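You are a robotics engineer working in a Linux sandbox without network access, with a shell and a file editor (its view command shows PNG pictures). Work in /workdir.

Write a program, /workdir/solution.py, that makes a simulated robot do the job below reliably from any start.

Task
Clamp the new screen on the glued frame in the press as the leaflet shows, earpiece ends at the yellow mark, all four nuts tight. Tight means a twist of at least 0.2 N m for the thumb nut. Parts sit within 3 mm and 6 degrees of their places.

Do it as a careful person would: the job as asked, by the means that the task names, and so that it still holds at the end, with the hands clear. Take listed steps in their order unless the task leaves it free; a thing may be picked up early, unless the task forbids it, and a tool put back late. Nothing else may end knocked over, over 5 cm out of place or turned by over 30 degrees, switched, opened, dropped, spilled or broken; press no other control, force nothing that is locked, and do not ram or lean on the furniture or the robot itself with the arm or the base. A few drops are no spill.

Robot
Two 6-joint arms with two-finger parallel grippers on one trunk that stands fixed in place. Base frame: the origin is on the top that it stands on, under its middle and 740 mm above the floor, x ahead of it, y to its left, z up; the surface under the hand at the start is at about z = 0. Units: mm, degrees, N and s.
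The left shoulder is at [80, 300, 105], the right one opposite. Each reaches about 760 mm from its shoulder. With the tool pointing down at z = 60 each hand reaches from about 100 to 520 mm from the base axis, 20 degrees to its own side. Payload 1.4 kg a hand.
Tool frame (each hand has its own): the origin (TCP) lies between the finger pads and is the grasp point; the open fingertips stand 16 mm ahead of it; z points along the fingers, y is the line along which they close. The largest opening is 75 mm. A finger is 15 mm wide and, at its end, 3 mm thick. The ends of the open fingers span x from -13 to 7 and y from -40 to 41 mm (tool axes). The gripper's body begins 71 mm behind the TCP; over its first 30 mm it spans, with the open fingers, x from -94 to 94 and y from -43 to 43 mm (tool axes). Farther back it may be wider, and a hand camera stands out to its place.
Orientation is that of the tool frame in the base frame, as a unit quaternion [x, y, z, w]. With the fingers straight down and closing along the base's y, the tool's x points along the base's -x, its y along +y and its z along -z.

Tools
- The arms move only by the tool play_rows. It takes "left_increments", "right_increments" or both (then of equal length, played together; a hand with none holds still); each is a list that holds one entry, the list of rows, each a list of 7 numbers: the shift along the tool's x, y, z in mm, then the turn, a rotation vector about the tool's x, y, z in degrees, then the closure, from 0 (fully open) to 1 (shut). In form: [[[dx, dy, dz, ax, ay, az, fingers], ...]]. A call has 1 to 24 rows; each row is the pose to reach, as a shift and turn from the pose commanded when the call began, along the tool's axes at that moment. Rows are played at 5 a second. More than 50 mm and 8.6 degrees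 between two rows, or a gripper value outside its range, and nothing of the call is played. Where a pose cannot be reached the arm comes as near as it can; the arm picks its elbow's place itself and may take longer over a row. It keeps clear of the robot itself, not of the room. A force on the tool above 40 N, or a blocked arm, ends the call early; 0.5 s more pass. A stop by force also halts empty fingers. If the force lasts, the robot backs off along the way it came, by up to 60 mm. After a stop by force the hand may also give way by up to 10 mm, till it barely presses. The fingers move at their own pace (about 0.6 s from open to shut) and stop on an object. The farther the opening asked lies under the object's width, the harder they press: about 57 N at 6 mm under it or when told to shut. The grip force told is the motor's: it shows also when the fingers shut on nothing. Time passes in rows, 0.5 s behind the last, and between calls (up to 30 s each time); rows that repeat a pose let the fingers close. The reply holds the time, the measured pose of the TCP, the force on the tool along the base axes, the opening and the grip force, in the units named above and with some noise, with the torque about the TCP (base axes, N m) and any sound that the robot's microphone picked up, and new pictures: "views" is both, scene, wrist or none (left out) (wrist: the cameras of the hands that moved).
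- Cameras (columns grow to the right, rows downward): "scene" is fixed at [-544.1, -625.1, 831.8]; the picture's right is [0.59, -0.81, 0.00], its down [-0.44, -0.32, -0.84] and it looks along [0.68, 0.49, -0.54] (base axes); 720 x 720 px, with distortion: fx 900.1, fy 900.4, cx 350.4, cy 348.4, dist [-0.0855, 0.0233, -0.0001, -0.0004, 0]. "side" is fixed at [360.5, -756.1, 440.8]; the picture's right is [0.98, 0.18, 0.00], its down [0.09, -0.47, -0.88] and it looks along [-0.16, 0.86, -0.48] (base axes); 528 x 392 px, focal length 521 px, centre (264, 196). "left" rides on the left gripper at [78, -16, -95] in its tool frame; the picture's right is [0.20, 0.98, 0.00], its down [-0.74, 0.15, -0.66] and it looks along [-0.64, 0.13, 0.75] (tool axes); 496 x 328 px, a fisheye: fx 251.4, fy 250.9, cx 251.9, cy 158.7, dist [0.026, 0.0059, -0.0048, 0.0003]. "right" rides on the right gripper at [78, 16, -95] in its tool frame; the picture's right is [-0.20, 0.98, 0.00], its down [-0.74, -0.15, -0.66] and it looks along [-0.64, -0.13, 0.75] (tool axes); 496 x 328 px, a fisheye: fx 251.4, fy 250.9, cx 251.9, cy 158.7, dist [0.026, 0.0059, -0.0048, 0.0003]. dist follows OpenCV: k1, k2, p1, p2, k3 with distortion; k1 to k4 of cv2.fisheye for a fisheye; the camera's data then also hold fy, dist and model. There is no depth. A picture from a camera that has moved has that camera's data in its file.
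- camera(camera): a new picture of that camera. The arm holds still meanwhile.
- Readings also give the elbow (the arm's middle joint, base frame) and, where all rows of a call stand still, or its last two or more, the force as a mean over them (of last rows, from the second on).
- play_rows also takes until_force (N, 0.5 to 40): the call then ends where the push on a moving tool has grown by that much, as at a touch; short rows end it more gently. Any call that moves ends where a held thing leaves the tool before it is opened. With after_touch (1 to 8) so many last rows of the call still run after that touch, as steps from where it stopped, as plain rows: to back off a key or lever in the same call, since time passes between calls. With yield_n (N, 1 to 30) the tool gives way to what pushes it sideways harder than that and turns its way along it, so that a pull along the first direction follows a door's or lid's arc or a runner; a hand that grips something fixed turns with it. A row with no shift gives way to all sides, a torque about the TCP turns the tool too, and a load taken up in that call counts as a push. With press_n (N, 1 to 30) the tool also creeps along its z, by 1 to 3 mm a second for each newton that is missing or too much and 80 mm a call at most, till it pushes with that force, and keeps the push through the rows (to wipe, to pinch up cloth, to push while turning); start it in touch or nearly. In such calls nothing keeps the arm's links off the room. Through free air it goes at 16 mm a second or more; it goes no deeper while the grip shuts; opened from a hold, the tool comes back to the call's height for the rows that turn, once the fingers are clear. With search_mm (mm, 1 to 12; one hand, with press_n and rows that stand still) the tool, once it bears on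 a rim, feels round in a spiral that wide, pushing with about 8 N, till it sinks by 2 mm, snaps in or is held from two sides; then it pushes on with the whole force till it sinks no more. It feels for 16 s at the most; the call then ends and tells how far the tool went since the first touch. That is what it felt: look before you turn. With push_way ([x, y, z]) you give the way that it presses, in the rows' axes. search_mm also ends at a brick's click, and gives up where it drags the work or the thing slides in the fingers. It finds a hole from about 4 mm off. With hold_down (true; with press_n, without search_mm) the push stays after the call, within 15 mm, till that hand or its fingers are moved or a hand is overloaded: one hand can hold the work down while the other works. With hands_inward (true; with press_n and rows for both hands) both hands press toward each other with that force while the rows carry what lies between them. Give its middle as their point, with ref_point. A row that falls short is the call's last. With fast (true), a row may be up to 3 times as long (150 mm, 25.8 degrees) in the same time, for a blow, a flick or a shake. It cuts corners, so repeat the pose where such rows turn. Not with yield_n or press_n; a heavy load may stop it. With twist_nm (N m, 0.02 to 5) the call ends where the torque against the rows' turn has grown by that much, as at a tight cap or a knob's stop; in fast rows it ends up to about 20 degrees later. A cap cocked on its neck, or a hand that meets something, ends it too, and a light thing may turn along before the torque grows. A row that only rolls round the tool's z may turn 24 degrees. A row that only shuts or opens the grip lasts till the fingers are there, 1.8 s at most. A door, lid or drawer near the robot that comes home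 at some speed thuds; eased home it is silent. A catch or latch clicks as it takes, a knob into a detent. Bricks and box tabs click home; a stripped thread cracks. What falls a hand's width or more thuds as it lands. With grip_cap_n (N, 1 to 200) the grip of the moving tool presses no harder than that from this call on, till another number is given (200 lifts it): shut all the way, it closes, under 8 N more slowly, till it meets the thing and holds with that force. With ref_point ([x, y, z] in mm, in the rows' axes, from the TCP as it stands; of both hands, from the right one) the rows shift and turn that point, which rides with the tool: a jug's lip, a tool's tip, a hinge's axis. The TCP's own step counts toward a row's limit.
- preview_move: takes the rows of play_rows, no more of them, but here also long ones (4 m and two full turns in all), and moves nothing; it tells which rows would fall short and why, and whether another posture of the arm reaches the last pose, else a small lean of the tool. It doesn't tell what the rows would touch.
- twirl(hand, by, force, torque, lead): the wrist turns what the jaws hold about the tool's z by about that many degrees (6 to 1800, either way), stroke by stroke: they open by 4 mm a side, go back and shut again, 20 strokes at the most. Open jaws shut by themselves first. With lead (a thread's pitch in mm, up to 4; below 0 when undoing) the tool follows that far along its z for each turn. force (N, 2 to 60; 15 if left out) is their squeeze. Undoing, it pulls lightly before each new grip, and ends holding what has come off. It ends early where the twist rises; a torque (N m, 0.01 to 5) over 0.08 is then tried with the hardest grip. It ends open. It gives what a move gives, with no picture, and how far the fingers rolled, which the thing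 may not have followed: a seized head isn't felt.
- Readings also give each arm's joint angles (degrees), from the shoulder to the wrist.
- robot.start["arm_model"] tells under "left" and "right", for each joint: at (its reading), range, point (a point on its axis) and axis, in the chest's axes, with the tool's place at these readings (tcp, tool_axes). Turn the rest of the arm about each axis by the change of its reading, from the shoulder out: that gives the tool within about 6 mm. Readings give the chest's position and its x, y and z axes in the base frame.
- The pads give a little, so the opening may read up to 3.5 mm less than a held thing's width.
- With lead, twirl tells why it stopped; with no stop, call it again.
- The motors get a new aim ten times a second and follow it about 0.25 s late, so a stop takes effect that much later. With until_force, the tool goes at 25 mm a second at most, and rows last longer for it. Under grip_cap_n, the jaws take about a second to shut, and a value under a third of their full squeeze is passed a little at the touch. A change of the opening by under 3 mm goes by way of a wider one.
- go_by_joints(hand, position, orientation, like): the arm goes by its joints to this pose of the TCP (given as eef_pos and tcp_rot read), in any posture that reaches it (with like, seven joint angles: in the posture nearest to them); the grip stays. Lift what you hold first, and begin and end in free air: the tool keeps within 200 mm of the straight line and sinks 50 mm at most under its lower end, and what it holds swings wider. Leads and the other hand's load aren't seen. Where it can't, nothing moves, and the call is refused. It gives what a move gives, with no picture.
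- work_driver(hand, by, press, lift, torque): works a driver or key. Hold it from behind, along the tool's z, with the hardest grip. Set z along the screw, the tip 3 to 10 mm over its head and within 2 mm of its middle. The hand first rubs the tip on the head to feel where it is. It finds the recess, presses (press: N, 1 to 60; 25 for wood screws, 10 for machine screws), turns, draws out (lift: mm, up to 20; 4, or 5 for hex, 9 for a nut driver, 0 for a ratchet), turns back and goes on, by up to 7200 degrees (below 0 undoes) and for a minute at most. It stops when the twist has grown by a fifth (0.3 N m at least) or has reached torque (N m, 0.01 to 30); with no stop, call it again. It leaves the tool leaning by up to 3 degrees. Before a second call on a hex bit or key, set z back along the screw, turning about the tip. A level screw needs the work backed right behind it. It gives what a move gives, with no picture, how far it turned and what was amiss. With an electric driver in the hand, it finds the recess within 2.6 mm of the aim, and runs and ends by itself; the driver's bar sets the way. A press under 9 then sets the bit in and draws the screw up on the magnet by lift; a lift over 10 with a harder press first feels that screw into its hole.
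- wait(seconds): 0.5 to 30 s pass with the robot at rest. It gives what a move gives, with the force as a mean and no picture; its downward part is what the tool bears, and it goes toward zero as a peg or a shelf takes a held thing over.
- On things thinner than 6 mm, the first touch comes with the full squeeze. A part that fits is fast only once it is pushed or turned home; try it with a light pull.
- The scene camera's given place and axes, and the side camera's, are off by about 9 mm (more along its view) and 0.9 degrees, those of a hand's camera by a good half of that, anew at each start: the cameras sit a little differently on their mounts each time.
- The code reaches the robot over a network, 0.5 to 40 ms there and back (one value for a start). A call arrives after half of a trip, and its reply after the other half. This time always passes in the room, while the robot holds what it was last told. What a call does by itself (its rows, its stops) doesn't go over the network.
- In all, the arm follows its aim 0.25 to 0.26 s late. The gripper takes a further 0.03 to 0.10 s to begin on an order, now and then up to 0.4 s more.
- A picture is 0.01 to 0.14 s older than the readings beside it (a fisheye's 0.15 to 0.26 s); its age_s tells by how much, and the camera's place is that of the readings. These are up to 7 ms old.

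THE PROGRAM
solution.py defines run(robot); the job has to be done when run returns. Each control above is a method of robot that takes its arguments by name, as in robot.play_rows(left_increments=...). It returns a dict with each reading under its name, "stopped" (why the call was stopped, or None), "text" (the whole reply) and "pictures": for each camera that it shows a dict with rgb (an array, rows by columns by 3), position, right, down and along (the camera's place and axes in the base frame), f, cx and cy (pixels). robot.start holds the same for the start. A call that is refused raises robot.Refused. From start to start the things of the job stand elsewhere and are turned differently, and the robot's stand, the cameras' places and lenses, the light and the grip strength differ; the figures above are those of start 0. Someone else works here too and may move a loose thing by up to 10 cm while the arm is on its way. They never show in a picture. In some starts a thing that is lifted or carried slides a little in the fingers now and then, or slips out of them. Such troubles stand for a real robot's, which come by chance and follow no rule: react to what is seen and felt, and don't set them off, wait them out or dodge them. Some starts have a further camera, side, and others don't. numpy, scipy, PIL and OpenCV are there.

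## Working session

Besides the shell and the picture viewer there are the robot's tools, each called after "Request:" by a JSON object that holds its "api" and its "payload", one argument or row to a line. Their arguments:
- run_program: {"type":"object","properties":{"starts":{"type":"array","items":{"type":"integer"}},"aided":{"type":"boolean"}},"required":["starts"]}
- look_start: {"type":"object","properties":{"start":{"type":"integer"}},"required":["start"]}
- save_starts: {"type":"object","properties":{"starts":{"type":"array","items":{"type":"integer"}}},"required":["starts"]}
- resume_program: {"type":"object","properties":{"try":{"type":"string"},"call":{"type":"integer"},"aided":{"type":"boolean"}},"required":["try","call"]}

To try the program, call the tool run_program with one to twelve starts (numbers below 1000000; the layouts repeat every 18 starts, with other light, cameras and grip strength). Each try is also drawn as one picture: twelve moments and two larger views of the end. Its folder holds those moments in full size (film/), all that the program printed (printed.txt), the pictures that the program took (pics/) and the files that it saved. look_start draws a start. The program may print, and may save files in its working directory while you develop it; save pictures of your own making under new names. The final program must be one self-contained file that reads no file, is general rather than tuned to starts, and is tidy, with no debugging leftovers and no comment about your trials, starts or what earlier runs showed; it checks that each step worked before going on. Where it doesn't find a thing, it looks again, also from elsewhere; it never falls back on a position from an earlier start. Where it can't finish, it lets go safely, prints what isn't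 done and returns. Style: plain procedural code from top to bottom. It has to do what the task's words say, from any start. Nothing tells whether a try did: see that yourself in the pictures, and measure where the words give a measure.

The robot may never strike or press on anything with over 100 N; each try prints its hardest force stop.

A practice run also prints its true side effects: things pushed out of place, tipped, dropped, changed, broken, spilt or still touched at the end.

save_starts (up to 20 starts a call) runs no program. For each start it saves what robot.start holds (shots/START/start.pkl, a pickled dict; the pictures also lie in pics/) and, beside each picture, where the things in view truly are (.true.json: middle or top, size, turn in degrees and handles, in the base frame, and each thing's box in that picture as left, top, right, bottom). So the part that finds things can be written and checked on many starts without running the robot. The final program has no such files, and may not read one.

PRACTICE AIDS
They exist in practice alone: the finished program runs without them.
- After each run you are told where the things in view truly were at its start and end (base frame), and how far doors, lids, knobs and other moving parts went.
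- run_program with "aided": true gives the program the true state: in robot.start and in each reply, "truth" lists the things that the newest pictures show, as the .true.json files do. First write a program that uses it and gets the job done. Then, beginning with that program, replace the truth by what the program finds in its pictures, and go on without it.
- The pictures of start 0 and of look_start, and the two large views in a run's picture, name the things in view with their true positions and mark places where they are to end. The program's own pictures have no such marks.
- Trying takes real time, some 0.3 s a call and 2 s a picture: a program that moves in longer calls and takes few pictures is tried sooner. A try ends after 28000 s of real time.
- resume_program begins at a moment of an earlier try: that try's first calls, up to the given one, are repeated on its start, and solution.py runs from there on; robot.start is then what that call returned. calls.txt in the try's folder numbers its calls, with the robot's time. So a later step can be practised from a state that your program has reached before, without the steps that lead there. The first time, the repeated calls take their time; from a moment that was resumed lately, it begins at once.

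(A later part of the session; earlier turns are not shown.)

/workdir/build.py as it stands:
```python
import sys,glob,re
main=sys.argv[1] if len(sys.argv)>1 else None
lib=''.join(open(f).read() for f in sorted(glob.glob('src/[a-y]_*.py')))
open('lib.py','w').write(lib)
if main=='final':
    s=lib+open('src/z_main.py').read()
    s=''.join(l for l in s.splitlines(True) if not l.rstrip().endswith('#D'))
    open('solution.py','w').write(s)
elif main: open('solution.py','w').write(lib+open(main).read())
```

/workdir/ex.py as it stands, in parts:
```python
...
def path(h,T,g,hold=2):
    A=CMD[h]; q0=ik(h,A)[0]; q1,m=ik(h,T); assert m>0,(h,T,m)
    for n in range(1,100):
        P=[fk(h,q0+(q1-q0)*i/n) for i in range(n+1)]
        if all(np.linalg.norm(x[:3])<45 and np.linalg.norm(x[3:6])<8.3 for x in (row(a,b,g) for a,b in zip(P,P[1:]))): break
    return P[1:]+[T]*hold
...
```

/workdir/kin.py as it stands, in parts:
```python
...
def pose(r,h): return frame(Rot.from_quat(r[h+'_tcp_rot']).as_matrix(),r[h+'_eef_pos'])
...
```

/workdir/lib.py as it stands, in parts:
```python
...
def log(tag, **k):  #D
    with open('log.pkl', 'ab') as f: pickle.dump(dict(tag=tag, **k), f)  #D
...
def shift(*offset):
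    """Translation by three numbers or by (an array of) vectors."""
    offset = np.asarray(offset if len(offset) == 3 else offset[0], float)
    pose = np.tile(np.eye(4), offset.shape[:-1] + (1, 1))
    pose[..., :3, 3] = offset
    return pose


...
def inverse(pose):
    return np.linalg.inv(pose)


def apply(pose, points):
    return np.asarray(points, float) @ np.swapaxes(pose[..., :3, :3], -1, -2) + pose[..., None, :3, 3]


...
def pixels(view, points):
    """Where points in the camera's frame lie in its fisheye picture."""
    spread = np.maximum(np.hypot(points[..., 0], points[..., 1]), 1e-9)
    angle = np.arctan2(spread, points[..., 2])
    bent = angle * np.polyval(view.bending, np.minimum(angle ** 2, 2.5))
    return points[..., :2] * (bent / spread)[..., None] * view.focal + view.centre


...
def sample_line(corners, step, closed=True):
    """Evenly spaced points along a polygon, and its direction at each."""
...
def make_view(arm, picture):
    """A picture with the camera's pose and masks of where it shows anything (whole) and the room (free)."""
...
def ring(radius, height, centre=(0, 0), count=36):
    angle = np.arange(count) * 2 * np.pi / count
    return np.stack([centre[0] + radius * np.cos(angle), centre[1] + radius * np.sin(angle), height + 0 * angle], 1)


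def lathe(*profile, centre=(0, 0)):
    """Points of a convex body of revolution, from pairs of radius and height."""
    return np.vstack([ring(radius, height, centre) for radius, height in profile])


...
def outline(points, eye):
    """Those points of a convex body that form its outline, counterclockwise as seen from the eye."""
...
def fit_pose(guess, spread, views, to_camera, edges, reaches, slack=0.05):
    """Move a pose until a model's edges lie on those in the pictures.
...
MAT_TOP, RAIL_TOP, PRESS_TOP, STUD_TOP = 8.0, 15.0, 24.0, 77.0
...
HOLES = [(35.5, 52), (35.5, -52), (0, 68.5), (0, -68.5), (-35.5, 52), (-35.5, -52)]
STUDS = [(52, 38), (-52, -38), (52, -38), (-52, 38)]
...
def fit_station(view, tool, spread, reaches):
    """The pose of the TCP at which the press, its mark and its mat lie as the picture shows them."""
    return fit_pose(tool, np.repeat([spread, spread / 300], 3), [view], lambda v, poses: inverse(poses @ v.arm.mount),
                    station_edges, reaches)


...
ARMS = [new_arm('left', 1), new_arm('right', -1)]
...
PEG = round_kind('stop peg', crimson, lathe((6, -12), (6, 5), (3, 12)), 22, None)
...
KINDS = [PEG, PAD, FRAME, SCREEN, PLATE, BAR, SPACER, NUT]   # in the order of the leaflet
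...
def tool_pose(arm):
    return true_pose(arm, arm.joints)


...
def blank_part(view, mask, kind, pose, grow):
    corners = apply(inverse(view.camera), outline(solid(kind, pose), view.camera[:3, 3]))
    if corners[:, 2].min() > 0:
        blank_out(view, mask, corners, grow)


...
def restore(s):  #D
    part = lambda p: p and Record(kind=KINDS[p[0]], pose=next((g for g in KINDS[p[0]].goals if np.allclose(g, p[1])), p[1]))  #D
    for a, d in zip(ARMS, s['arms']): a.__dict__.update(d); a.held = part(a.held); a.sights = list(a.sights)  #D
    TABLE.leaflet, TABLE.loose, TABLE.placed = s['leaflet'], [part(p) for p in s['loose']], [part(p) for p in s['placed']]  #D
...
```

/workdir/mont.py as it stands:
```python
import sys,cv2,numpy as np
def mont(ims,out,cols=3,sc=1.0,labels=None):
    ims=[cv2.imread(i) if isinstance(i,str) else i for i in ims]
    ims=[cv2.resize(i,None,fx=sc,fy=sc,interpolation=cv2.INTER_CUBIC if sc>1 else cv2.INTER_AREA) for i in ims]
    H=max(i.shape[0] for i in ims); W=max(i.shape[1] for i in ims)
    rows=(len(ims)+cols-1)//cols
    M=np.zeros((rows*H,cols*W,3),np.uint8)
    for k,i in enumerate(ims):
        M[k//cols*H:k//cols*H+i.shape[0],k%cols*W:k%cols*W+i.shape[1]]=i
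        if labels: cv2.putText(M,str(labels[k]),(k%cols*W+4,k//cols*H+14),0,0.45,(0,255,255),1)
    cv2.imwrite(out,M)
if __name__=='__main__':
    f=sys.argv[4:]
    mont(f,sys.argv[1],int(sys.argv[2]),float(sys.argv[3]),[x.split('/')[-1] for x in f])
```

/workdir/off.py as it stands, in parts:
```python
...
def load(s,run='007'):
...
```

```bash
cd /workdir; cut -c1-420 runs/008_start0/notes.txt; echo; head -75 runs/008_start12/notes.txt | cut -c1-330
```

```text
== call 54 t 96.3 19:56:47
stop peg left [-182.51  -93.31   22.  ] [ 0.  68.5 36. ] 0.56 7.0
  travel left 1.2 3
  bearings True 178 191 [1.53 0.07 0.84] [-0.2  -0.21 -0.03]
  close fit [-0.41  0.34  0.  ] (np.float64(0.84), np.float64(0.88), np.float64(1.0))
  settle [0.04 0.41 0.47] [ 0.07 -0.16  0.14 -0.06  0.07 -0.07]
  grip 10.8 [-0.5 -0.5  0.4]
  travel left 0.5 3
  held 37 39 0.87 [-0.02  0.06  0.  ] [ 0.    0.18 -0.01] -0.0
  bearings True 167 175 [ 0.04 -0.19 -0.08] [ 0.15 -0.03  0.09]
  settle [-0.74 -0.03 -1.43] [-0.01 -0.14  0.34 -0.19 -0.03 -0.08]
  settle [ 0.44 -0.65  1.19] [-0.06 -0.13  0.13 -0.05 -0.02 -0.13]
  settle [ 0.23 -1.23  1.09] [-0.15 -0.15 -0.03  0.02  0.05 -0.07]
  held 29 38 0.7 [-0.2  -0.04  0.23] [-0.18 -0.55  0.02] -0.03
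  bearings True 146 156 [-0.1   0.25  0.26] [0.12 0.02 0.02]
  settle [ 0.51  0.66 -0.56] [-0.07 -0.07 -0.05 -0.01  0.03 -0.04]
  settle [ 0.    0.37 -0.57] [-0.07  0.07 -0.14  0.1  -0.03 -0.01]
  settle [-0.11  0.07  0.2 ] [-0.09  0.   -0.09  0.08 -0.11 -0.1 ]
  entered [ 0.36 -0.27 -5.07] [-0.1 -0.5  2.9]
  held 25 38 0.64 [ 0.09  0.16 -0.17] [ 0.   -0.25  0.01] 0.01
  bearings True 136 147 [-0.19  0.22  0.12] [ 0.16 -0.05  0.02]
STOP t: 155.6
left_eef_pos: [389.7, 165.7, 43.9]
left_tcp_rot: [-0.141, 0.987, 0.024, 0.076]
left_ft_force: [0.4, -0.5, 0.9]
left_mean force: [0.45, -0.14, 4.29]
left_ft_torque: [-0.04, 0.01, 0.0]
left_gripper_width: 10.8
left_grasp_force: 56.7
left_joint angles: [21.0, 22.2, 0.0, 95.6, 55.9, 96.6, 36.9]
left_elbow: [168.7, 258.7, 349.2]
right_eef_pos: [236.0, -476.2, 163.2]
right_tcp_rot: [0.379, 0.924, -0.019, 0.039]
right_ft_force: [0.8, 0.2, 0.0]
right_mean force: [0.29, -0.29, 0.14]
right_ft_torque: [-0.01, -0.01, 0.02]
right_gripper_width: 75.2
right_grasp_force: 0.0
right_joint angles: [-44.8, 0.6, 0.0, 94.6, 79.8, 90.3, -0.2]
right_elbow: [76.4, -318.0, 368.4]
left joints allow a turn about the tool's z of: [160.0, -80.0]
the left tool went since the first touch: [1.2, -0.2, -9.9]
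chest position: [-0.0, 0.0, 104.9]
chest axes: [[1.0, 0.0, 0.0], [0.0, 1.0, 0.0], [0.0, 0.0, 1.0]]
stopped in row 3 (left hand): it sank and bears again, or is held from two sides; the commanded pose is now the measured one
SETBACK the left arm stopped: stopped in row 3 (left hand): it sank and bears again, or is held from two sides; the commanded pose is now the measured one

== call 54 t 96.1 19:56:45
stop peg left [-168.01   48.45   22.  ] [ 0.  68.5 36. ] 0.56 7.0
  travel left 0.0 1
  bearings True 256 263 [ 0.83  0.31 -0.25] [-0.11 -0.02 -0.08]
  close fit [0.58 0.22 0.  ] (np.float64(0.85), np.float64(0.72), np.float64(1.0))
  settle [-0.1  -0.6  -0.34] [-0.06 -0.05  0.1  -0.17  0.04 -0.05]
  grip 10.7 [0.5 0.7 1.4]
  travel left 0.5 3
  held 25 33 0.64 [ 0.17  0.31 -1.12] [ 0.36  0.04 -0.06] 0.11
  bearings True 174 184 [ 0.36 -0.43  0.43] [ 0.02 -0.07  0.21]
  settle [-0.4   1.02  0.26] [-0.   -0.    0.    0.07 -0.04 -0.08]
  settle [0.3  0.44 0.45] [ 0.05 -0.03 -0.04  0.1  -0.04 -0.04]
  held 27 33 0.77 [-0.29 -0.18  0.46] [-0.35  0.13  0.04] -0.02
  bearings True 146 156 [0.2  0.12 0.45] [ 0.1  -0.03  0.05]
  settle [0.09 0.05 0.86] [ 0.05 -0.12 -0.06  0.12 -0.05  0.01]
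  settle [ 0.68 -0.24  0.66] [ 0.1  -0.24 -0.   -0.04  0.05  0.03]
  settle [0.28 0.45 0.17] [ 0.12 -0.28  0.01 -0.06 -0.03  0.03]
  entered [-0.42 -0.11 -2.03] [-0.6 -0.4 -0.2]
  held 35 35 0.91 [-0.06 -0.06  0.1 ] [ 0.17  0.37 -0.03] -0.01
  bearings True 141 154 [ 0.15 -0.14  0.23] [ 0.07 -0.01  0.04]
  search t: 159.6
left_eef_pos: [388.3, 163.6, 43.3]
left_tcp_rot: [-0.111, 0.991, 0.019, 0.073]
left_ft_force: [1.7, 1.9, 7.2]
left_mean force: [-0.86, 0.47, 6.51]
left_ft_torque: [0.03, 0.04, 0.01]
left_gripper_width: 10.7
left_grasp_force: 57.9
left_joint angles: [21.3, 22.2, 0.0, 95.6, 55.6, 95.8, 33.8]
left_elbow: [173.4, 255.7, 350.0]
right_eef_pos: [236.2, -477.4, 163.8]
right_tcp_rot: [0.384, 0.922 [ 0.75  3.14 -0.12]
  held 27 34 0.75 [ 0.1  -0.03 -0.06] [ 0.22  0.22 -0.03] 0.01
  bearings True 130 151 [-0.23  0.26  0.28] [-0.02  0.03 -0.08]
  seated [-0.35  0.22 -2.76] [0.  1.1 0.6]
  bearings True 177 187 [ 0.33 -0.26  0.43] [-0.01 -0.06  0.11]
  placed [ 0.04 -0.04  0.08] 0.91 1.0
== call 83 t 168.8 19:57:49
stop peg left [-194.06 -204.82   22.  ] [-35.5  52.   36. ] 0.81 7.0
  travel left 0.25 3
  bearings True 73 78 [-0.52 -1.    2.16] [-0.74  0.12 -0.08]
  close fit [-0.62 -0.82  0.  ] (np.float64(0.94), np.float64(0.92), np.float64(1.0))
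  settle [-1.23 -0.66 -0.48] [ 0.02 -0.01 -0.35  0.23  0.03 -0.07]
  settle [-0.89  0.33 -2.36] [-0.06  0.02 -0.01 -0.07 -0.01 -0.14]
  settle [ 0.17 -0.44  0.17] [-0.07  0.06 -0.1  -0.06 -0.01 -0.04]
  grip 10.9 [ 0.8  1.  -0.8]
  travel left 0.5 3
  held 25 34 0.7 [-0.03  0.08 -0.34] [ 0.19  0.45 -0.04] 0.01
  bearings True 146 158 [ 1.14 -0.08 -0.01] [ 0.12 -0.    0.21]
  settle [ 0.7   0.95 -0.91] [-0.    0.2  -0.15 -0.06 -0.15 -0.08]
  settle [-0.3  -0.23 -0.12] [-0.03  0.22 -0.16 -0.03 -0.12 -0.04]
  held 34 51 0.56 [-2.53 -1.9   2.72] [ 0.24  1.78 -0.05] -0.21
  bearings True 121 139 [ 0.35  0.23 -0.25] [-0.02 -0.04  0.09]
  settle [-0.94 -0.02  1.78] [-0.06 -0.15  0.02 -0.03 -0.08 -0.13]
  settle [-0.63  0.18  1.69] [-0.07 -0.43  0.1   0.04 -0.1  -0.14]
  settle [ 0.49 -0.28  0.41] [-0.01 -0.43  0.03 -0.02  0.07  0.1 ]
  entered [ 0.84  0.04 -3.99] [0.9 0.8 1.7]
  held 1 51 0.02 [ 0.14 -0.01  0.08] [-0.   -0.02  0.  ] -0.0
  bearings True 119 136 [-0.19  0.36  0.09] [-0.03  0.03 -0.11]
  search t: 228.4
left_eef_pos: [350.1, 150.4, 52.5]
left_tcp_rot: [-0.366, 0.926, 0.009, 0.095]
left_ft_force: [0.4, -1.0, 5.1]
left_mean force: [-0.52, 0.49, 6.52]
left_ft_torque: [0.01, 0.01, 0.02]
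left_gripper_width: 10.9
left_grasp_force: 58.1
left_joint angles: [24.5, 11.1, 0.0, 108.0, 54.0, 98.5, 67.1]
left_elbow: [125.7, 271.4, 362.6]
right_eef_pos: [235.7, -477.1, 164.1]
right_tcp_rot: [0.384, 0.9 [ 1.31 -1.99 -7.06]
  held 0 51 0.0 [0. 0. 0.] [0. 0. 0.] 0.0
  bearings True 123 141 [0.29 0.1  0.22] [-0.02  0.09  0.04]
  seated [ 0.14  0.47 -9.28] [-1.1  0.   3.9]
  bearings True 159 173 [-0.34  0.22  0.7 ] [ 0.   -0.02 -0.16]
```

```bash
cd /workdir && python3 build.py && cat > dv.py <<'E'
from lib import *
import lib,glob,re,os
from mont import mont
from PIL import Image
KN={k.name:k for k in KINDS}
def readlog(d):
    L=[]
    with open(f'runs/{d}/log.pkl','rb') as f:
        while True:
            try: L.append(pickle.load(f))
            except Exception: break
    files=[f for f in sorted(glob.glob(f'runs/{d}/pics/*.png'),key=lambda f:int(os.path.basename(f).split('_')[0])) if re.search('_(left|right).png',f) and not os.path.basename(f).startswith('000_')]
    P=[]
    for i,e in enumerate(L):
        if e['tag']=='pic': e['truth']=L[i-1].get('truth'); e['t']=L[i-1].get('t'); e['i']=i; P.append(e)
    if len(files)>len(P): files=files[-len(P):] if P and not np.array_equal(np.array(Image.open(files[0]))[100,100:140,:3],P[0]['sig']) else files
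    for e,f in zip(P,files): e['file']=f; e['call']=int(os.path.basename(f).split('_')[0])
    return L,P
def view_of(e,state=None):
    restore(state or e['state']); arm=[a for a in ARMS if a.name==e['h']][0]; arm.joints=e['q']; arm.opening=e['w']
    return arm,make_view(arm,dict(e['pic'],rgb=np.array(Image.open(e['file']))[...,:3]))
def crop(v,c,half=(60,60),sc=4,draw=(),gain=1.0):
    M=np.array([[sc,0,-sc*(c[0]-half[0])],[0,sc,-sc*(c[1]-half[1])]],float)
    im=cv2.warpAffine(np.clip(255*(np.clip(v.rgb*gain,0,255)/255)**0.8,0,255).astype(np.uint8)[...,::-1].copy(),M,(2*half[0]*sc,2*half[1]*sc),flags=cv2.INTER_CUBIC)
    for pts,col in draw:
        for p in pixels(v,apply(inverse(v.camera),pts)):
            q=M@[*p,1]
            if np.abs(q).max()<5000: cv2.circle(im,(int(round(q[0])),int(round(q[1]))),1,col,-1)
    return im
def tcp_px(v,p=(0,0,16)): return pixels(v,apply(inverse(v.arm.mount),[p]))[0]
def overlay(arm,v):
    d=[(np.vstack([ring(3,24,h,12) for h in HOLES]+[ring(3,STUD_TOP,s,12) for s in STUDS]),(0,255,0))]
    if arm.held:
        T=tool_pose(arm)@arm.held.pose; k=arm.held.kind
        d.append((sample_line(outline(apply(T,k.body),v.camera[:3,3]),2)[0],(255,255,0)))
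        if k is PEG: d.append((apply(T,ring(2.5,-22,count=12)),(0,255,255)))
        for r,c in k.bores: d.append((apply(T,ring(r,k.half,c,12)),(0,255,255)))
    return d
def sheet(P,idx,half=(55,55),sc=3,cols=4,out='v/a.png',over=True,at=(0,0,16)):
    ims=[]
    for i in idx:
        arm,v=view_of(P[i]); ims.append(crop(v,tcp_px(v,at),half,sc,overlay(arm,v) if over else ()))
    mont(ims,out,cols,1,[f"{i} c{P[i]['call']}" for i in idx])
E
python3 - <<'E'
from dv import *
L,P=readlog('008_start12'); print(len(P)); 
print(' '.join(f"{i}:{(e['held'] or ['-'])[0][-3:]}" for i,e in enumerate(P) if i>23))
sheet(P,range(24,44),cols=5,half=(50,55))
E
```

```text
154
24:- 25:- 26:peg 27:peg 28:peg 29:peg 30:peg 31:peg 32:- 33:- 34:- 35:peg 36:peg 37:peg 38:peg 39:peg 40:peg 41:- 42:- 43:- 44:peg 45:peg 46:peg 47:peg 48:peg 49:peg 50:- 51:- 52:- 53:peg 54:peg 55:peg 56:peg 57:peg 58:peg 59:- 60:- 61:- 62:peg 63:peg 64:peg 65:peg 66:peg 67:- 68:- 69:- 70:peg 71:peg 72:peg 73:peg 74:peg 75:- 76:- 77:- 78:pad 79:pad 80:pad 81:pad 82:pad 83:- 84:- 85:- 86:ame 87:ame 88:ame 89:ame 90:ame 91:- 92:- 93:- 94:een 95:een 96:een 97:een 98:een 99:een 100:- 101:- 102:- 103:ate 104:ate 105:ate 106:ate 107:ate 108:ate 109:- 110:- 111:- 112:bar 113:bar 114:bar 115:bar 116:bar 117:- 118:- 119:- 120:bar 121:bar 122:bar 123:bar 124:bar 125:- 126:- 127:- 128:cer 129:cer 130:cer 131:cer 132:cer 133:- 134:- 135:- 136:cer 137:cer 138:cer 139:cer 140:cer 141:- 142:- 143:- 144:- 145:nut 146:nut 147:nut 148:nut 149:nut 150:nut 151:nut 152:nut 153:-
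```

View /workdir/v/a.png

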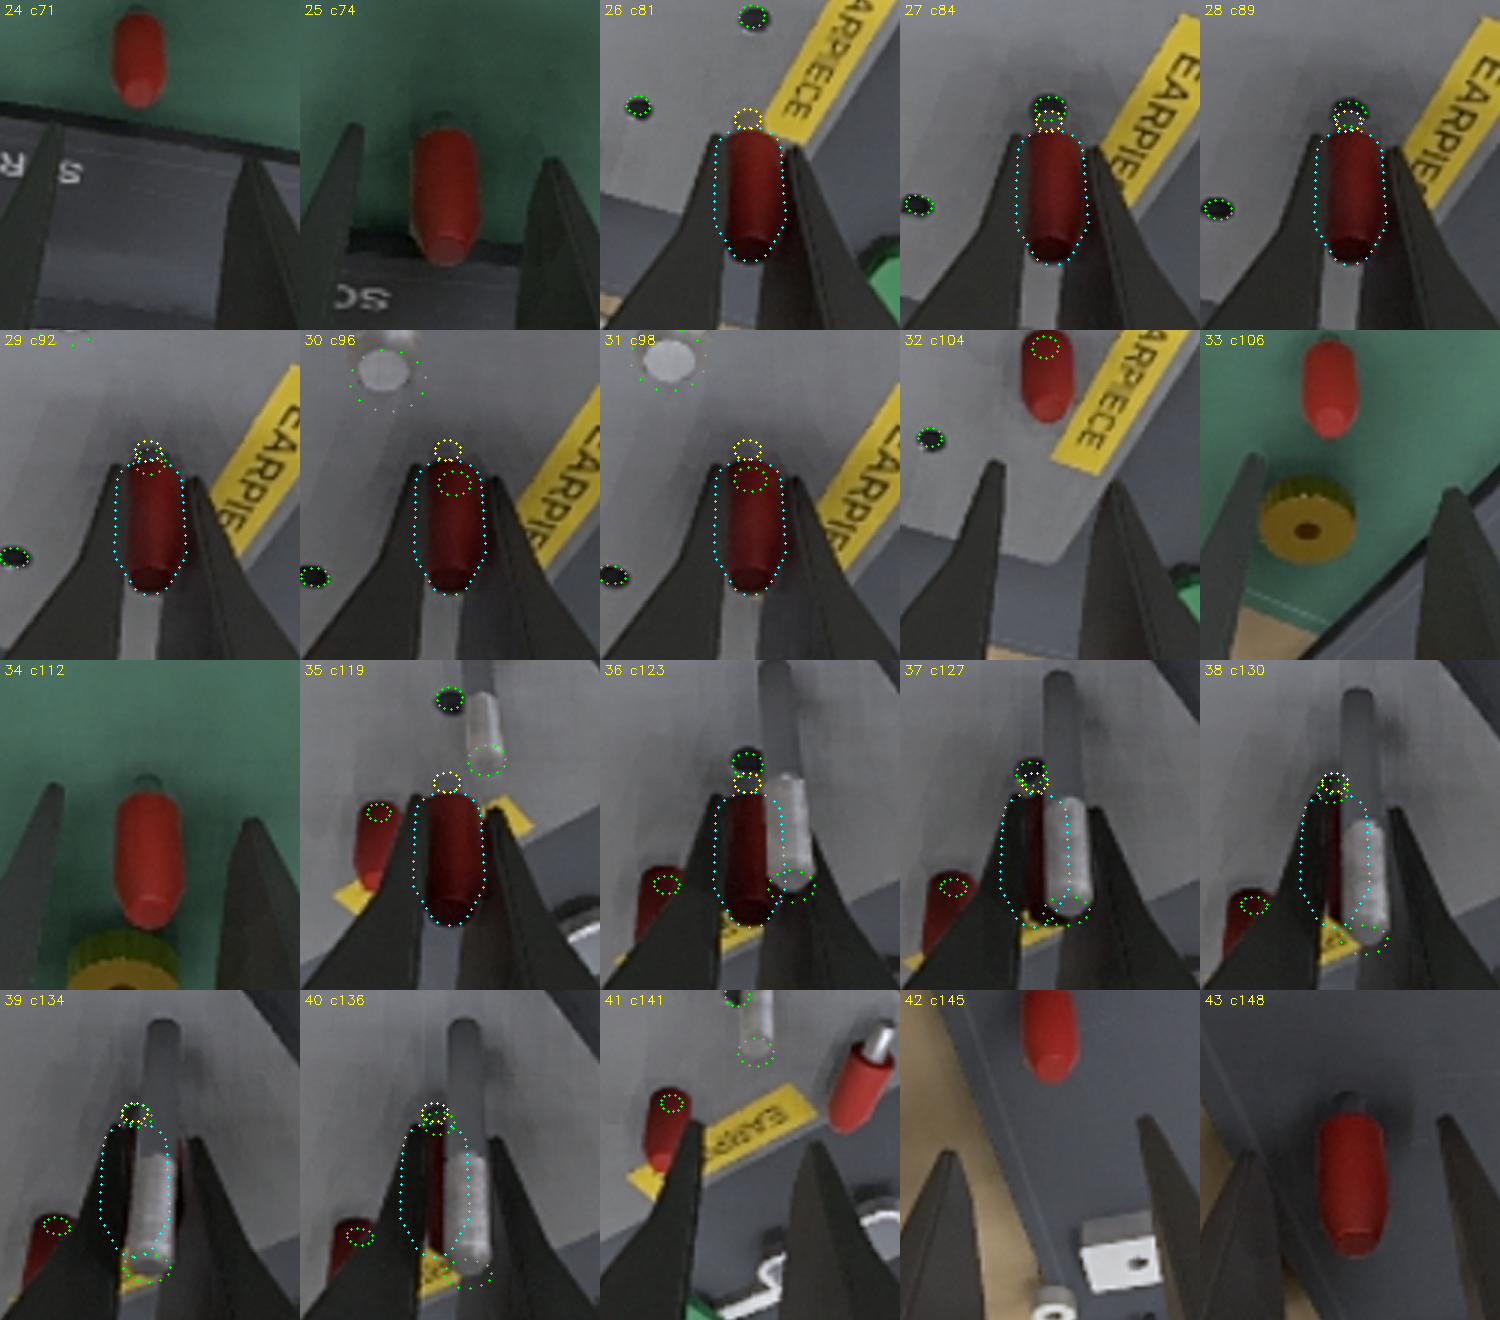

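```bash
cd /workdir && grep -v -E "^(left|right|chest|the left|the right)|settle|travel|bearings" runs/008_start12/notes.txt | sed 's/np.float64//g' | awk '/== call/{n++} n>2' | cut -c1-150 | head -150; python3 - <<'E'
from dv import *
L,P=readlog('008_start12')
sheet(P,[76,77,78,79,81,82,83,84,86,87,89,91],cols=3,half=(248,164),sc=1,at=(0,0,8))
sheet(P,[111,112,113,115,116,127,128,129,131,132,133,142,144,145,146,148,149,150,151,152],cols=5,half=(75,75),sc=2,out='v/b.png')
E
```

```text
== call 115 t 237.8 19:58:50
stop peg right [ -90.18 -350.42   30.  ] [  0.  -68.5  36. ] 1.24 14.0
  close fit [ 3.08 -1.78  0.  ] ((0.79), (0.86), (1.0))
  grip 10.5 [0.4 0.4 0.8]
  held 16 34 0.45 [-0.75 -0.11 -0.47] [ 0.08  0.41 -0.02] 0.02
  held 23 37 0.5 [-0.23 -0.36  1.29] [  0.68 -11.24  -0.21] -0.26
  entered [-35.46 -37.36  -4.17] [1.8 2.6 4.1]
  held 21 37 0.48 [-0.04 -0.02  0.31] [ 0.53 -1.71 -0.02] -0.02
  search t: 296.8
  held 23 37 0.54 [-0.04  0.    0.03] [ 0.42 -0.07 -0.  ] 0.03
  seated [-33.26 -37.79 -10.94] [0.9 2.4 6.9]
  placed [0. 0. 0.] 0.0 0.0
== call 145 t 307.7 20:00:19
stop peg left [  50.05 -122.58   30.  ] [-35.5 -52.   36. ] 2.17 21.0
  close fit [-0.15 -1.44  0.  ] ((0.85), (1.0), (1.0))
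  grip 10.4 [-0.6  0.   0.9]
  held 43 45 0.89 [ 0.24  0.18 -0.44] [-0.3   0.76  0.12] -0.04
  held 23 45 0.49 [ 0.22  0.07 -0.23] [-0.28  0.91  0.12] -0.0
  entered [-0.02  0.01 -5.19] [-0.1 -0.2 -0.1]
  held 26 46 0.53 [-0.05 -0.08  0.09] [-0.3   0.13  0.12] -0.02
  search t: 376.8
  held 30 45 0.61 [ 0.04 -0.06 -0.07] [-0.04  0.24  0.01] 0.01
  seated [-0.58 -0.69 -2.78] [-0.9  0.9 -1.1]
  placed [ 0.21 -0.43  0.27] 0.53 0.56
== call 180 t 385.9 20:01:26
stop peg left [ -33.69 -221.29   30.  ] [35.5 52.  36. ] 2.26 21.0
  close fit [ 1.15 -1.3   0.  ] ((0.85), (0.92), (1.0))
  grip 10.9 [-0.3 -2.8  0.8]
  held 40 40 0.77 [ 0.87  0.24 -0.84] [ 0.92 -2.76 -0.34] 0.08
  held 39 41 0.9 [ 0.33 -0.   -0.27] [ 0.34 -0.54 -0.11] 0.07
  entered [-0.49  0.33 -1.64] [-0.1  0.2  0.2]
  held 39 41 0.88 [-0.16 -0.13  0.32] [-0.53  1.13  0.15] -0.04
  seated [-0.35  0.36 -2.75] [ 0.4 -0.1  0.4]
  placed [ 0.3  -0.38  0.27] 0.92 1.0
== call 207 t 429.1 20:02:12
stop peg right [  68.26 -344.7    30.  ] [ 35.5 -52.   36. ] 2.76 35.0
  close fit [ 0.35 -0.14  0.  ] ((0.84), (0.99), (1.0))
  grip 10.9 [ 0.1 -0.8  0. ]
  held 20 36 0.53 [-0.48  0.21  0.73] [-0.05 -0.38  0.05] -0.08
  held 18 36 0.48 [-0.06 -0.06 -0.01] [-0.06 -0.62  0.05] -0.02
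  entered [ 0.08 -0.04 -1.57] [-0.7 -0.2 -0.6]
  held 19 35 0.5 [ 0.05 -0.12 -0.08] [-0.05 -0.02  0.04] -0.0
  seated [-0.11 -0.17 -3.79] [0.4 0.1 0.2]
  placed [-0.26 -0.05  0.61] 0.89 0.99
== call 236 t 480.4 20:03:19
bed pad left [ 90.42 205.72  18.  ] [ 0.  0. 27.] 3.65 7.0
  close fit [-0.6  -1.55  0.  ] ((0.95), (1.0), (1.0))
  grip 57.0 [-0.4  0.6 -0.6]
  held 192 194 0.87 [-0.12  0.04 -0.91] [ 0.21 -0.13 -0.07] -0.17
  held 186 194 0.87 [-0.07 -0.    0.09] [-0.07  0.04 -0.01] -0.06
  entered [-0.4   0.27 -1.24] [-1.2  0.4 -1.8]
  held 188 194 0.86 [ 0.01 -0.   -0.06] [-0.02 -0.02 -0.02] -0.08
  seated [ -1.43   0.61 -12.82] [-0.8  1.   3.8]
  placed [ 1.36 -1.68  6.87] 0.59 1.0
== call 268 t 543.0 20:04:21
glued frame left [  0.19 205.01  18.5 ] [ 0.   0.  33.5] 3.42 7.0
  close fit [-0.55  0.89  0.  ] ((0.9), (1.05), (1.0))
  grip 57.1 [0.1 0.  0.6]
  held 126 195 0.6 [-0.63  0.07 -0.93] [ 0.14  0.08 -0.02] 0.14
  held 122 205 0.56 [ 0.03 -0.1  -0.38] [ 0.29 -0.24  0.1 ] 0.04
  entered [-0.01  1.3  -1.84] [ 1.2 -0.8  0.4]
  held 111 195 0.48 [-1.54  0.1   0.53] [-0.48  0.67 -0.23] -0.05
  seated [ -0.53   3.3  -13.76] [-0.4  0.2  6.4]
  placed [-1.05 -2.83  8.31] 0.83 1.0
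== call 295 t 586.2 20:05:01
new screen left [-90.57 204.74  17.  ] [ 0.  0. 39.] 3.42 7.0
  close fit [0.68 0.08 0.  ] ((0.9), (1.05), (1.0))
  grip 56.9 [-1.4 -0.5 -0.4]
  held 159 191 0.76 [-1.4   0.06  0.37] [0.2  0.28 0.09] 0.21
  held 180 191 0.85 [-0.03  0.05  0.03] [ 0.07 -0.02  0.01] 0.16
  entered [-0.55  0.93 -6.14] [-1.3 -0.1  3.8]
  held 177 191 0.84 [-0.01 -0.04 -0.01] [-0.1  -0.03  0.02] 0.15
  search t: 630.6
  held 178 191 0.83 [ 0.09  0.05 -0.29] [ 0.51 -0.57 -0.02] 0.14
  seated [ -1.6    0.41 -12.44] [-1.4  0.7  5.8]
  placed [0.02 0.26 5.76] 0.83 1.02
== call 321 t 639.9 20:06:18
pressure plate right [ 109.04 -260.88   14.  ] [ 0.  0. 47.] 5.63 35.0
  close fit [-2.16  0.83  0.  ] ((0.96), (1.0), (1.0))
  grip 57.2 [-0.5 -0.4  0.4]
  held 178 213 0.73 [-0.5  -0.02  0.46] [0.1  0.53 0.42] -0.07
  held 189 217 0.78 [-0.28  0.09  0.05] [ 0.05 -0.38  0.02] -0.18
  entered [-0.55 -2.31 -8.84] [-0.4 -0.5  3. ]
  held 193 217 0.8 [0.02 0.   0.35] [ 0.06  0.29 -0.06] 0.02
  search t: 707.3
  held 194 218 0.79 [0.03 0.01 0.14] [ 0.19  0.27 -0.09] 0.07
  seated [ -1.67  -1.89 -11.7 ] [-2.4 -1.4  2.5]
  placed [1.68 1.37 9.1 ] 0.86 1.0
== call 356 t 716.9 20:08:12
clamp bar left [  0.41 305.21  13.  ] [ 0. 38. 58.] 0.62 7.0
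  close fit [-0.55  0.45  0.  ] ((0.81), (1.0), (1.0))
  grip 16.9 [ 1.6  1.  -0.1]
  held 139 150 0.8 [0.14 0.01 0.01] [-0.72 -0.49 -0.01] 0.02
  held 127 149 0.74 [ 0.03 -0.04 -0.12] [-0.17  0.18  0.05] 0.11
  entered [-0.32  0.67 -1.27] [ 0.9 -0.8 -1.6]
  held 132 149 0.76 [ 0.04 -0.04 -0.12] [-0.24  0.11  0.06] 0.09
  seated [ 0.65 -0.07 -9.95] [-0.1  0.6  4.2]
  placed [1.73 1.86 4.09] 0.71 0.98
== call 386 t 770.2 20:08:57
clamp bar left [  0.62 355.4   13.  ] [  0. -38.  58.] 0.86 7.0
  close fit [-1.04  0.16  0.  ] ((0.8), (1.0), (1.0))
  grip 16.9 [-0.7 -0.5 -0.2]
  held 136 150 0.76 [-0.03  0.05 -0.85] [-0.37 -0.09  0.13] 0.03
  held 130 149 0.73 [ 0.07 -0.07 -0.24] [-0.29  0.16 -0.  ] 0.02
  entered [-0.05  0.23 -0.09] [-0.8  0.3 -1.6]
  held 132 150 0.73 [ 0.01 -0.04 -0.02] [-0.31  0.03  0.06] 0.06
  seated [  0.56   0.05 -11.28] [-0.8  1.4  3.8]
  placed [1.22 2.38 0.73] 0.65 0.97
== call 415 t 820.6 20:09:41
spacer left [-106.19  -65.63   12.5 ] [-52.   38.   67.5] 0.56 7.0
  close fit [-0.44  0.86  0.  ] ((0.67), (0.58), (1.0))
  grip 14.5 [-0.2 -0.3  0.7]
  held 39 56 0.66 [0.48 0.4  0.43] [-0.17  0.95  0.03] -0.2
  held 33 56 0.53 [-0.22  0.06  0.46] [0.02 0.63 0.02] -0.24
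  entered [-0.41  0.51 -1.03] [ 1.5 -0.1  0.4]
  held 26 54 0.46 [-0.28  0.15  0.28] [-0.08 -0.11  0.02] -0.18
  seated [-0.77  0.15 -3.44] [1.5 0.5 1.7]
  placed [3.77 0.53 4.4 ] 0.79 0.65
== call 445 t 876.6 20:10:26
spacer right [-185.76 -421.02    4.5 ] [-52.  -38.   67.5] 1.4 21.0
  close fit [-0.88 -2.65  0.  ] ((0.58), (0.52), (1.0))
  grip 14.0 [-0.1  0.5  2.2]
  held 17 58 0.27 [-0.99 -0.02 -0.1 ] [-0.03 -0.01  0.02] -0.14
  held 25 59 0.38 [-0.75  0.02 -0.4 ] [0.02 0.37 0.01] -0.11
  entered [-0.14  0.35 -0.14] [-0.3  0.3  0.5]
  held 12 59 0.2 [-0.86 -0.13 -0.36] [ 0.03  0.26 -0.02] -0.06
  seated [ 0.05  0.1  -5.7 ] [0.4 1.  0.9]
  placed [ 0.08 -2.4  -1.64] 0.11 0.15
== call 475 t 931.9 20:11:18
spacer right [  43.97 -377.42   12.5 ] [ 52.  -38.   67.5] 2.78 35.0
  close fit [ 0.25 -1.85  0.  ] ((0.77), (0.43), (1.0))
SETBACK the spacer is not where it was
== call 477 t 937.0 20:11:22
thumb nut left [-166.35 -104.85    7.  ] [-52.  38.  82.] 1.05 7.0
  close fit [-0.48 -0.02  0.  ] ((0.51), (0.72), (1.0))
  grip 24.6 [ 0.3 -0.1  0.3]
  held 65 106 0.49 [-0.78  0.15  0.23] [-0.29  1.68 -0.01] 0.18
  held 51 84 0.5 [-4.02  0.64  2.65] [-0.14  4.54  0.04] -0.72
  entered [-0.43  0.33 -1.49] [0.8 0.1 0.7]
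  held 63 83 0.61 [-2.46  0.65  1.11] [ 0.14  6.04 -0.26] -0.4
  seated [ 0.14  0.09 -1.01] [-0.1  0.3 -0.1]
  twirl t: 1007.0
  twirl t: 1011.5
  twirl t: 1015.0
  placed [-1.78  2.61  0.18] 0.11 0.26
```

View /workdir/v/a.png

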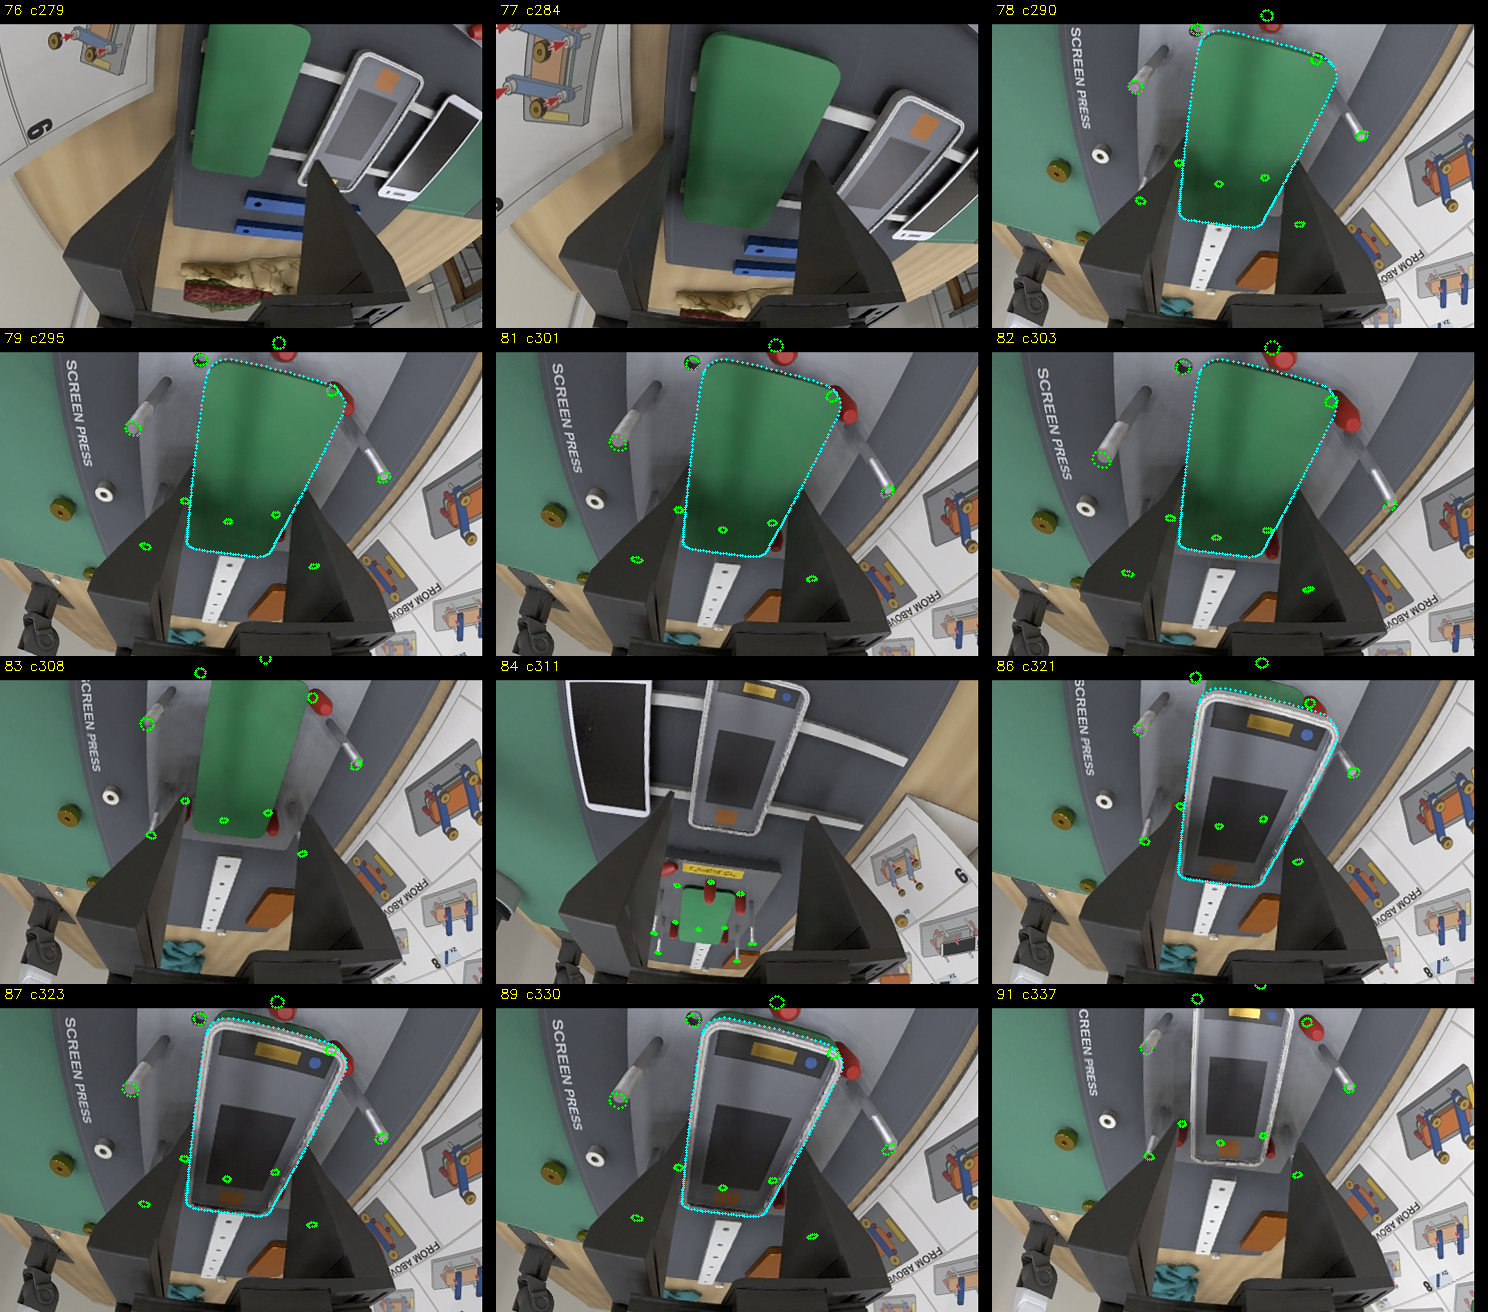

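View /workdir/v/b.png

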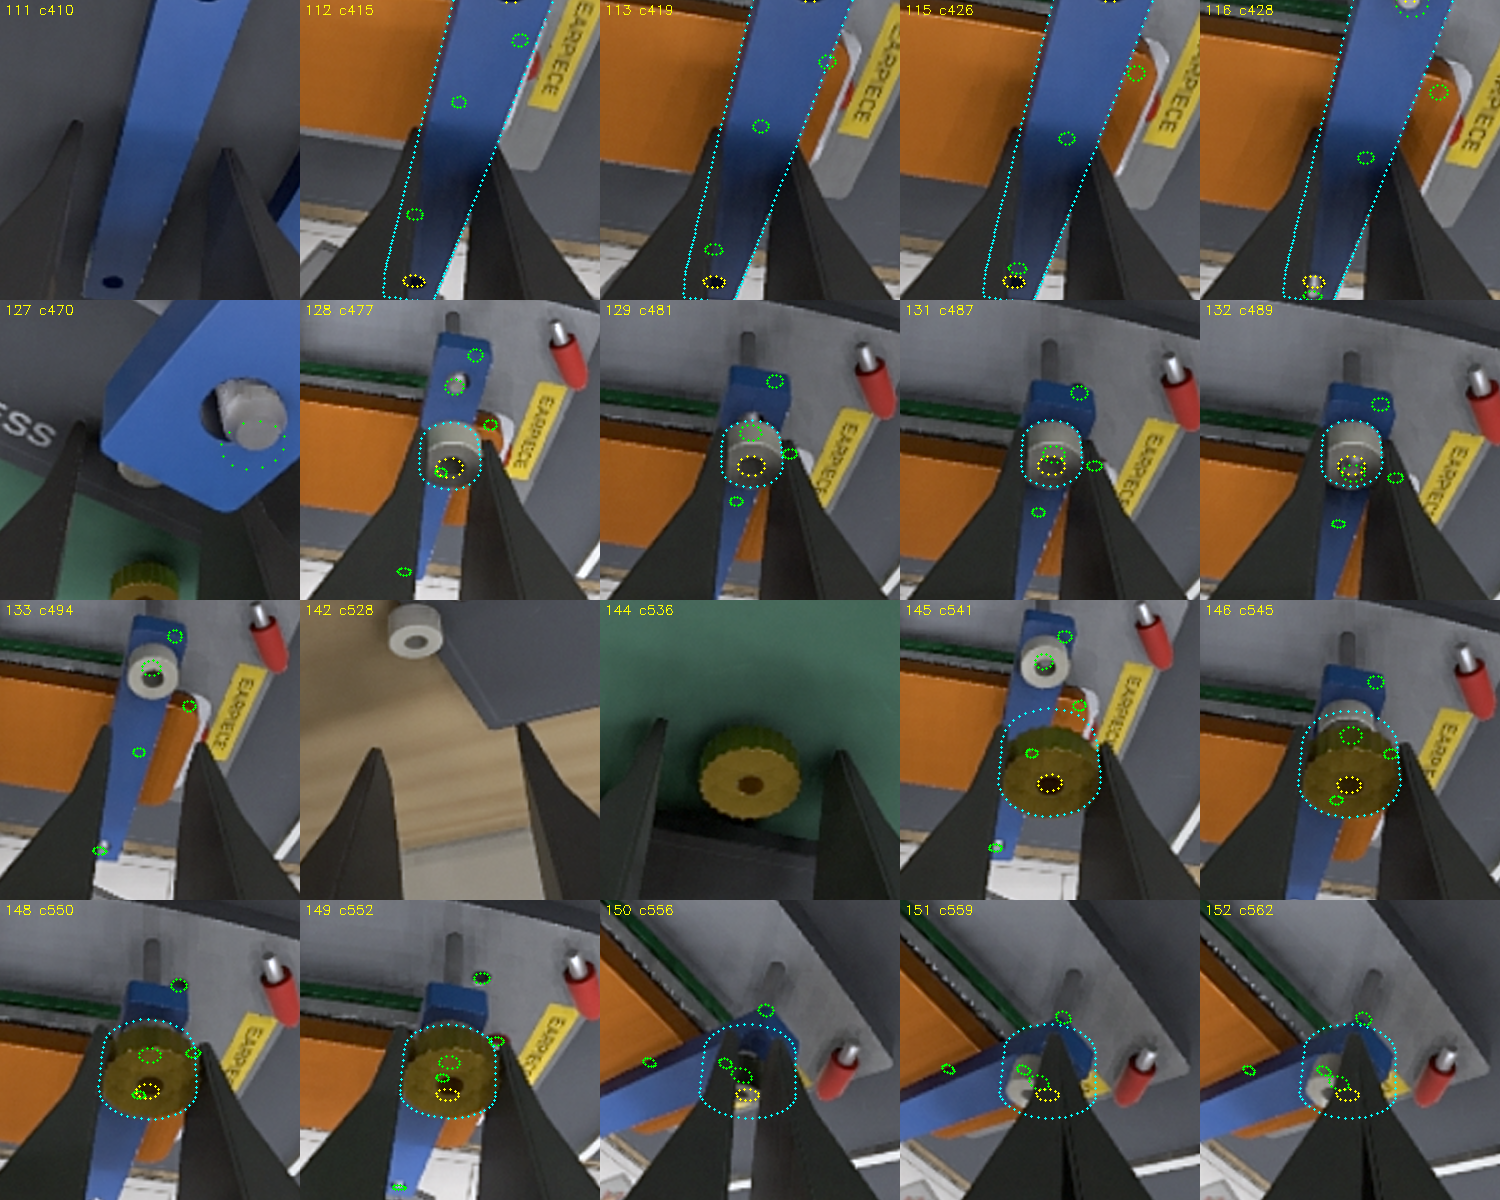

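```bash
cd /workdir && cat > t40.py <<'E'
from dv import *
L,P=readlog('008_start12'); L3,P3=readlog('008_start3')
# off-course move
for e in L[P[45]['i']:P[47]['i']]:
    if e['tag']=='play': print(np.degrees(e['cmd']),np.degrees(e['q']),e['T'][:3,3])
# studs
def stud_edges(top,r,ch):
    body=lathe((r,57),(r,top-ch),(r-ch,top))
    return lambda view,tr:[(*[a[k] for a,k in zip(sample_line(outline(body,inverse(tr)[:3,3]),.7),[sample_line(outline(body,inverse(tr)[:3,3]),.7)[0][:,2]>58]*2)],bright,view.free)]
V=[]
for PP,idx in((P,[32,41,50,59,67,75,78,79,83,86,91]),(P3,range(24,len(P3)))):
    for i in idx:
        e=PP[i]
        if i+1>=len(PP): continue
        if PP is P3 and (e['held'] or not PP[i-1]['held']): continue
        arm,v=view_of(e); v.open=v.free.copy()
        if arm.held: blank_part(v,v.free,arm.held.kind,tool_pose(arm)@arm.held.pose,4); v.open=v.free
        f=fit_station(v,tool_pose(arm),3,(6,4,3,2)); v.camera=f.pose@arm.mount; V.append(v)
for s in STUDS:
    VV=[v for v in V if np.linalg.norm(v.camera[:3,3]-[*s,77])<200]
    f=fit_pose(shift(*s,0),[2,2,2,1e-4,1e-4,1e-4],VV,lambda v,p:inverse(v.camera)@p,stud_edges(77,3,0.6),(5,4,3,2),0.5); print(s,len(VV),f.pose[:3,3],f.matched,f.sighted,round(f.bias,2))
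ims=[]
for i in(30,127,144,145,128,142,133,41):
    arm,v=view_of(P[i]); c=tcp_px(v)
    c={30:c+[-20,-42],127:c+[45,-15],142:c+[-18,-55],133:c+[0,-38],41:c+[35,-32]}.get(i,c+[0,8])
    ims.append(crop(v,c,(32,32),6,gain=1.3))
mont(ims,'v/a.png',4,1)
E
python3 t40.py
```

```text
[43.69 68.   14.74 87.71  0.43  2.3 ] [43.93 66.45 15.2  86.28  0.69  2.54] [ 27.21 -40.49  62.45]
[43.52 68.49 14.4  87.71  0.25  2.13] [43.8  67.64 15.02 85.99 -0.28  2.4 ] [ 26.76 -38.98  53.1 ]
[43.44 68.63 14.19 87.71  0.55  2.05] [43.8  66.53 16.1  86.86 -0.4   2.2 ] [ 22.49 -42.57  57.71]
[43.44 68.63 14.19 87.71  0.55  2.05] [43.84 65.8  18.36 85.87 -0.    2.2 ] [ 22.14 -44.01  54.37]
[43.36 70.02 13.74 87.71  0.84  2.12] [43.75 66.15 17.83 82.21 -0.48  2.41] [ 33.9  -32.15  55.16]
[43.36 70.02 13.74 87.71  0.84  2.12] [43.71 67.42 15.34 83.53 -0.54  2.38] [ 33.95 -32.32  54.68]
(52, 38) 13 [52.48 37.96  0.39] 454 866 -1.54
(-52, -38) 16 [-52.47 -38.28   0.  ] 261 428 -1.32
(52, -38) 15 [ 52.15 -38.03  -0.62] 165 596 -0.46
(-52, 38) 16 [-52.2   37.65  -1.49] 578 1006 -0.19
```

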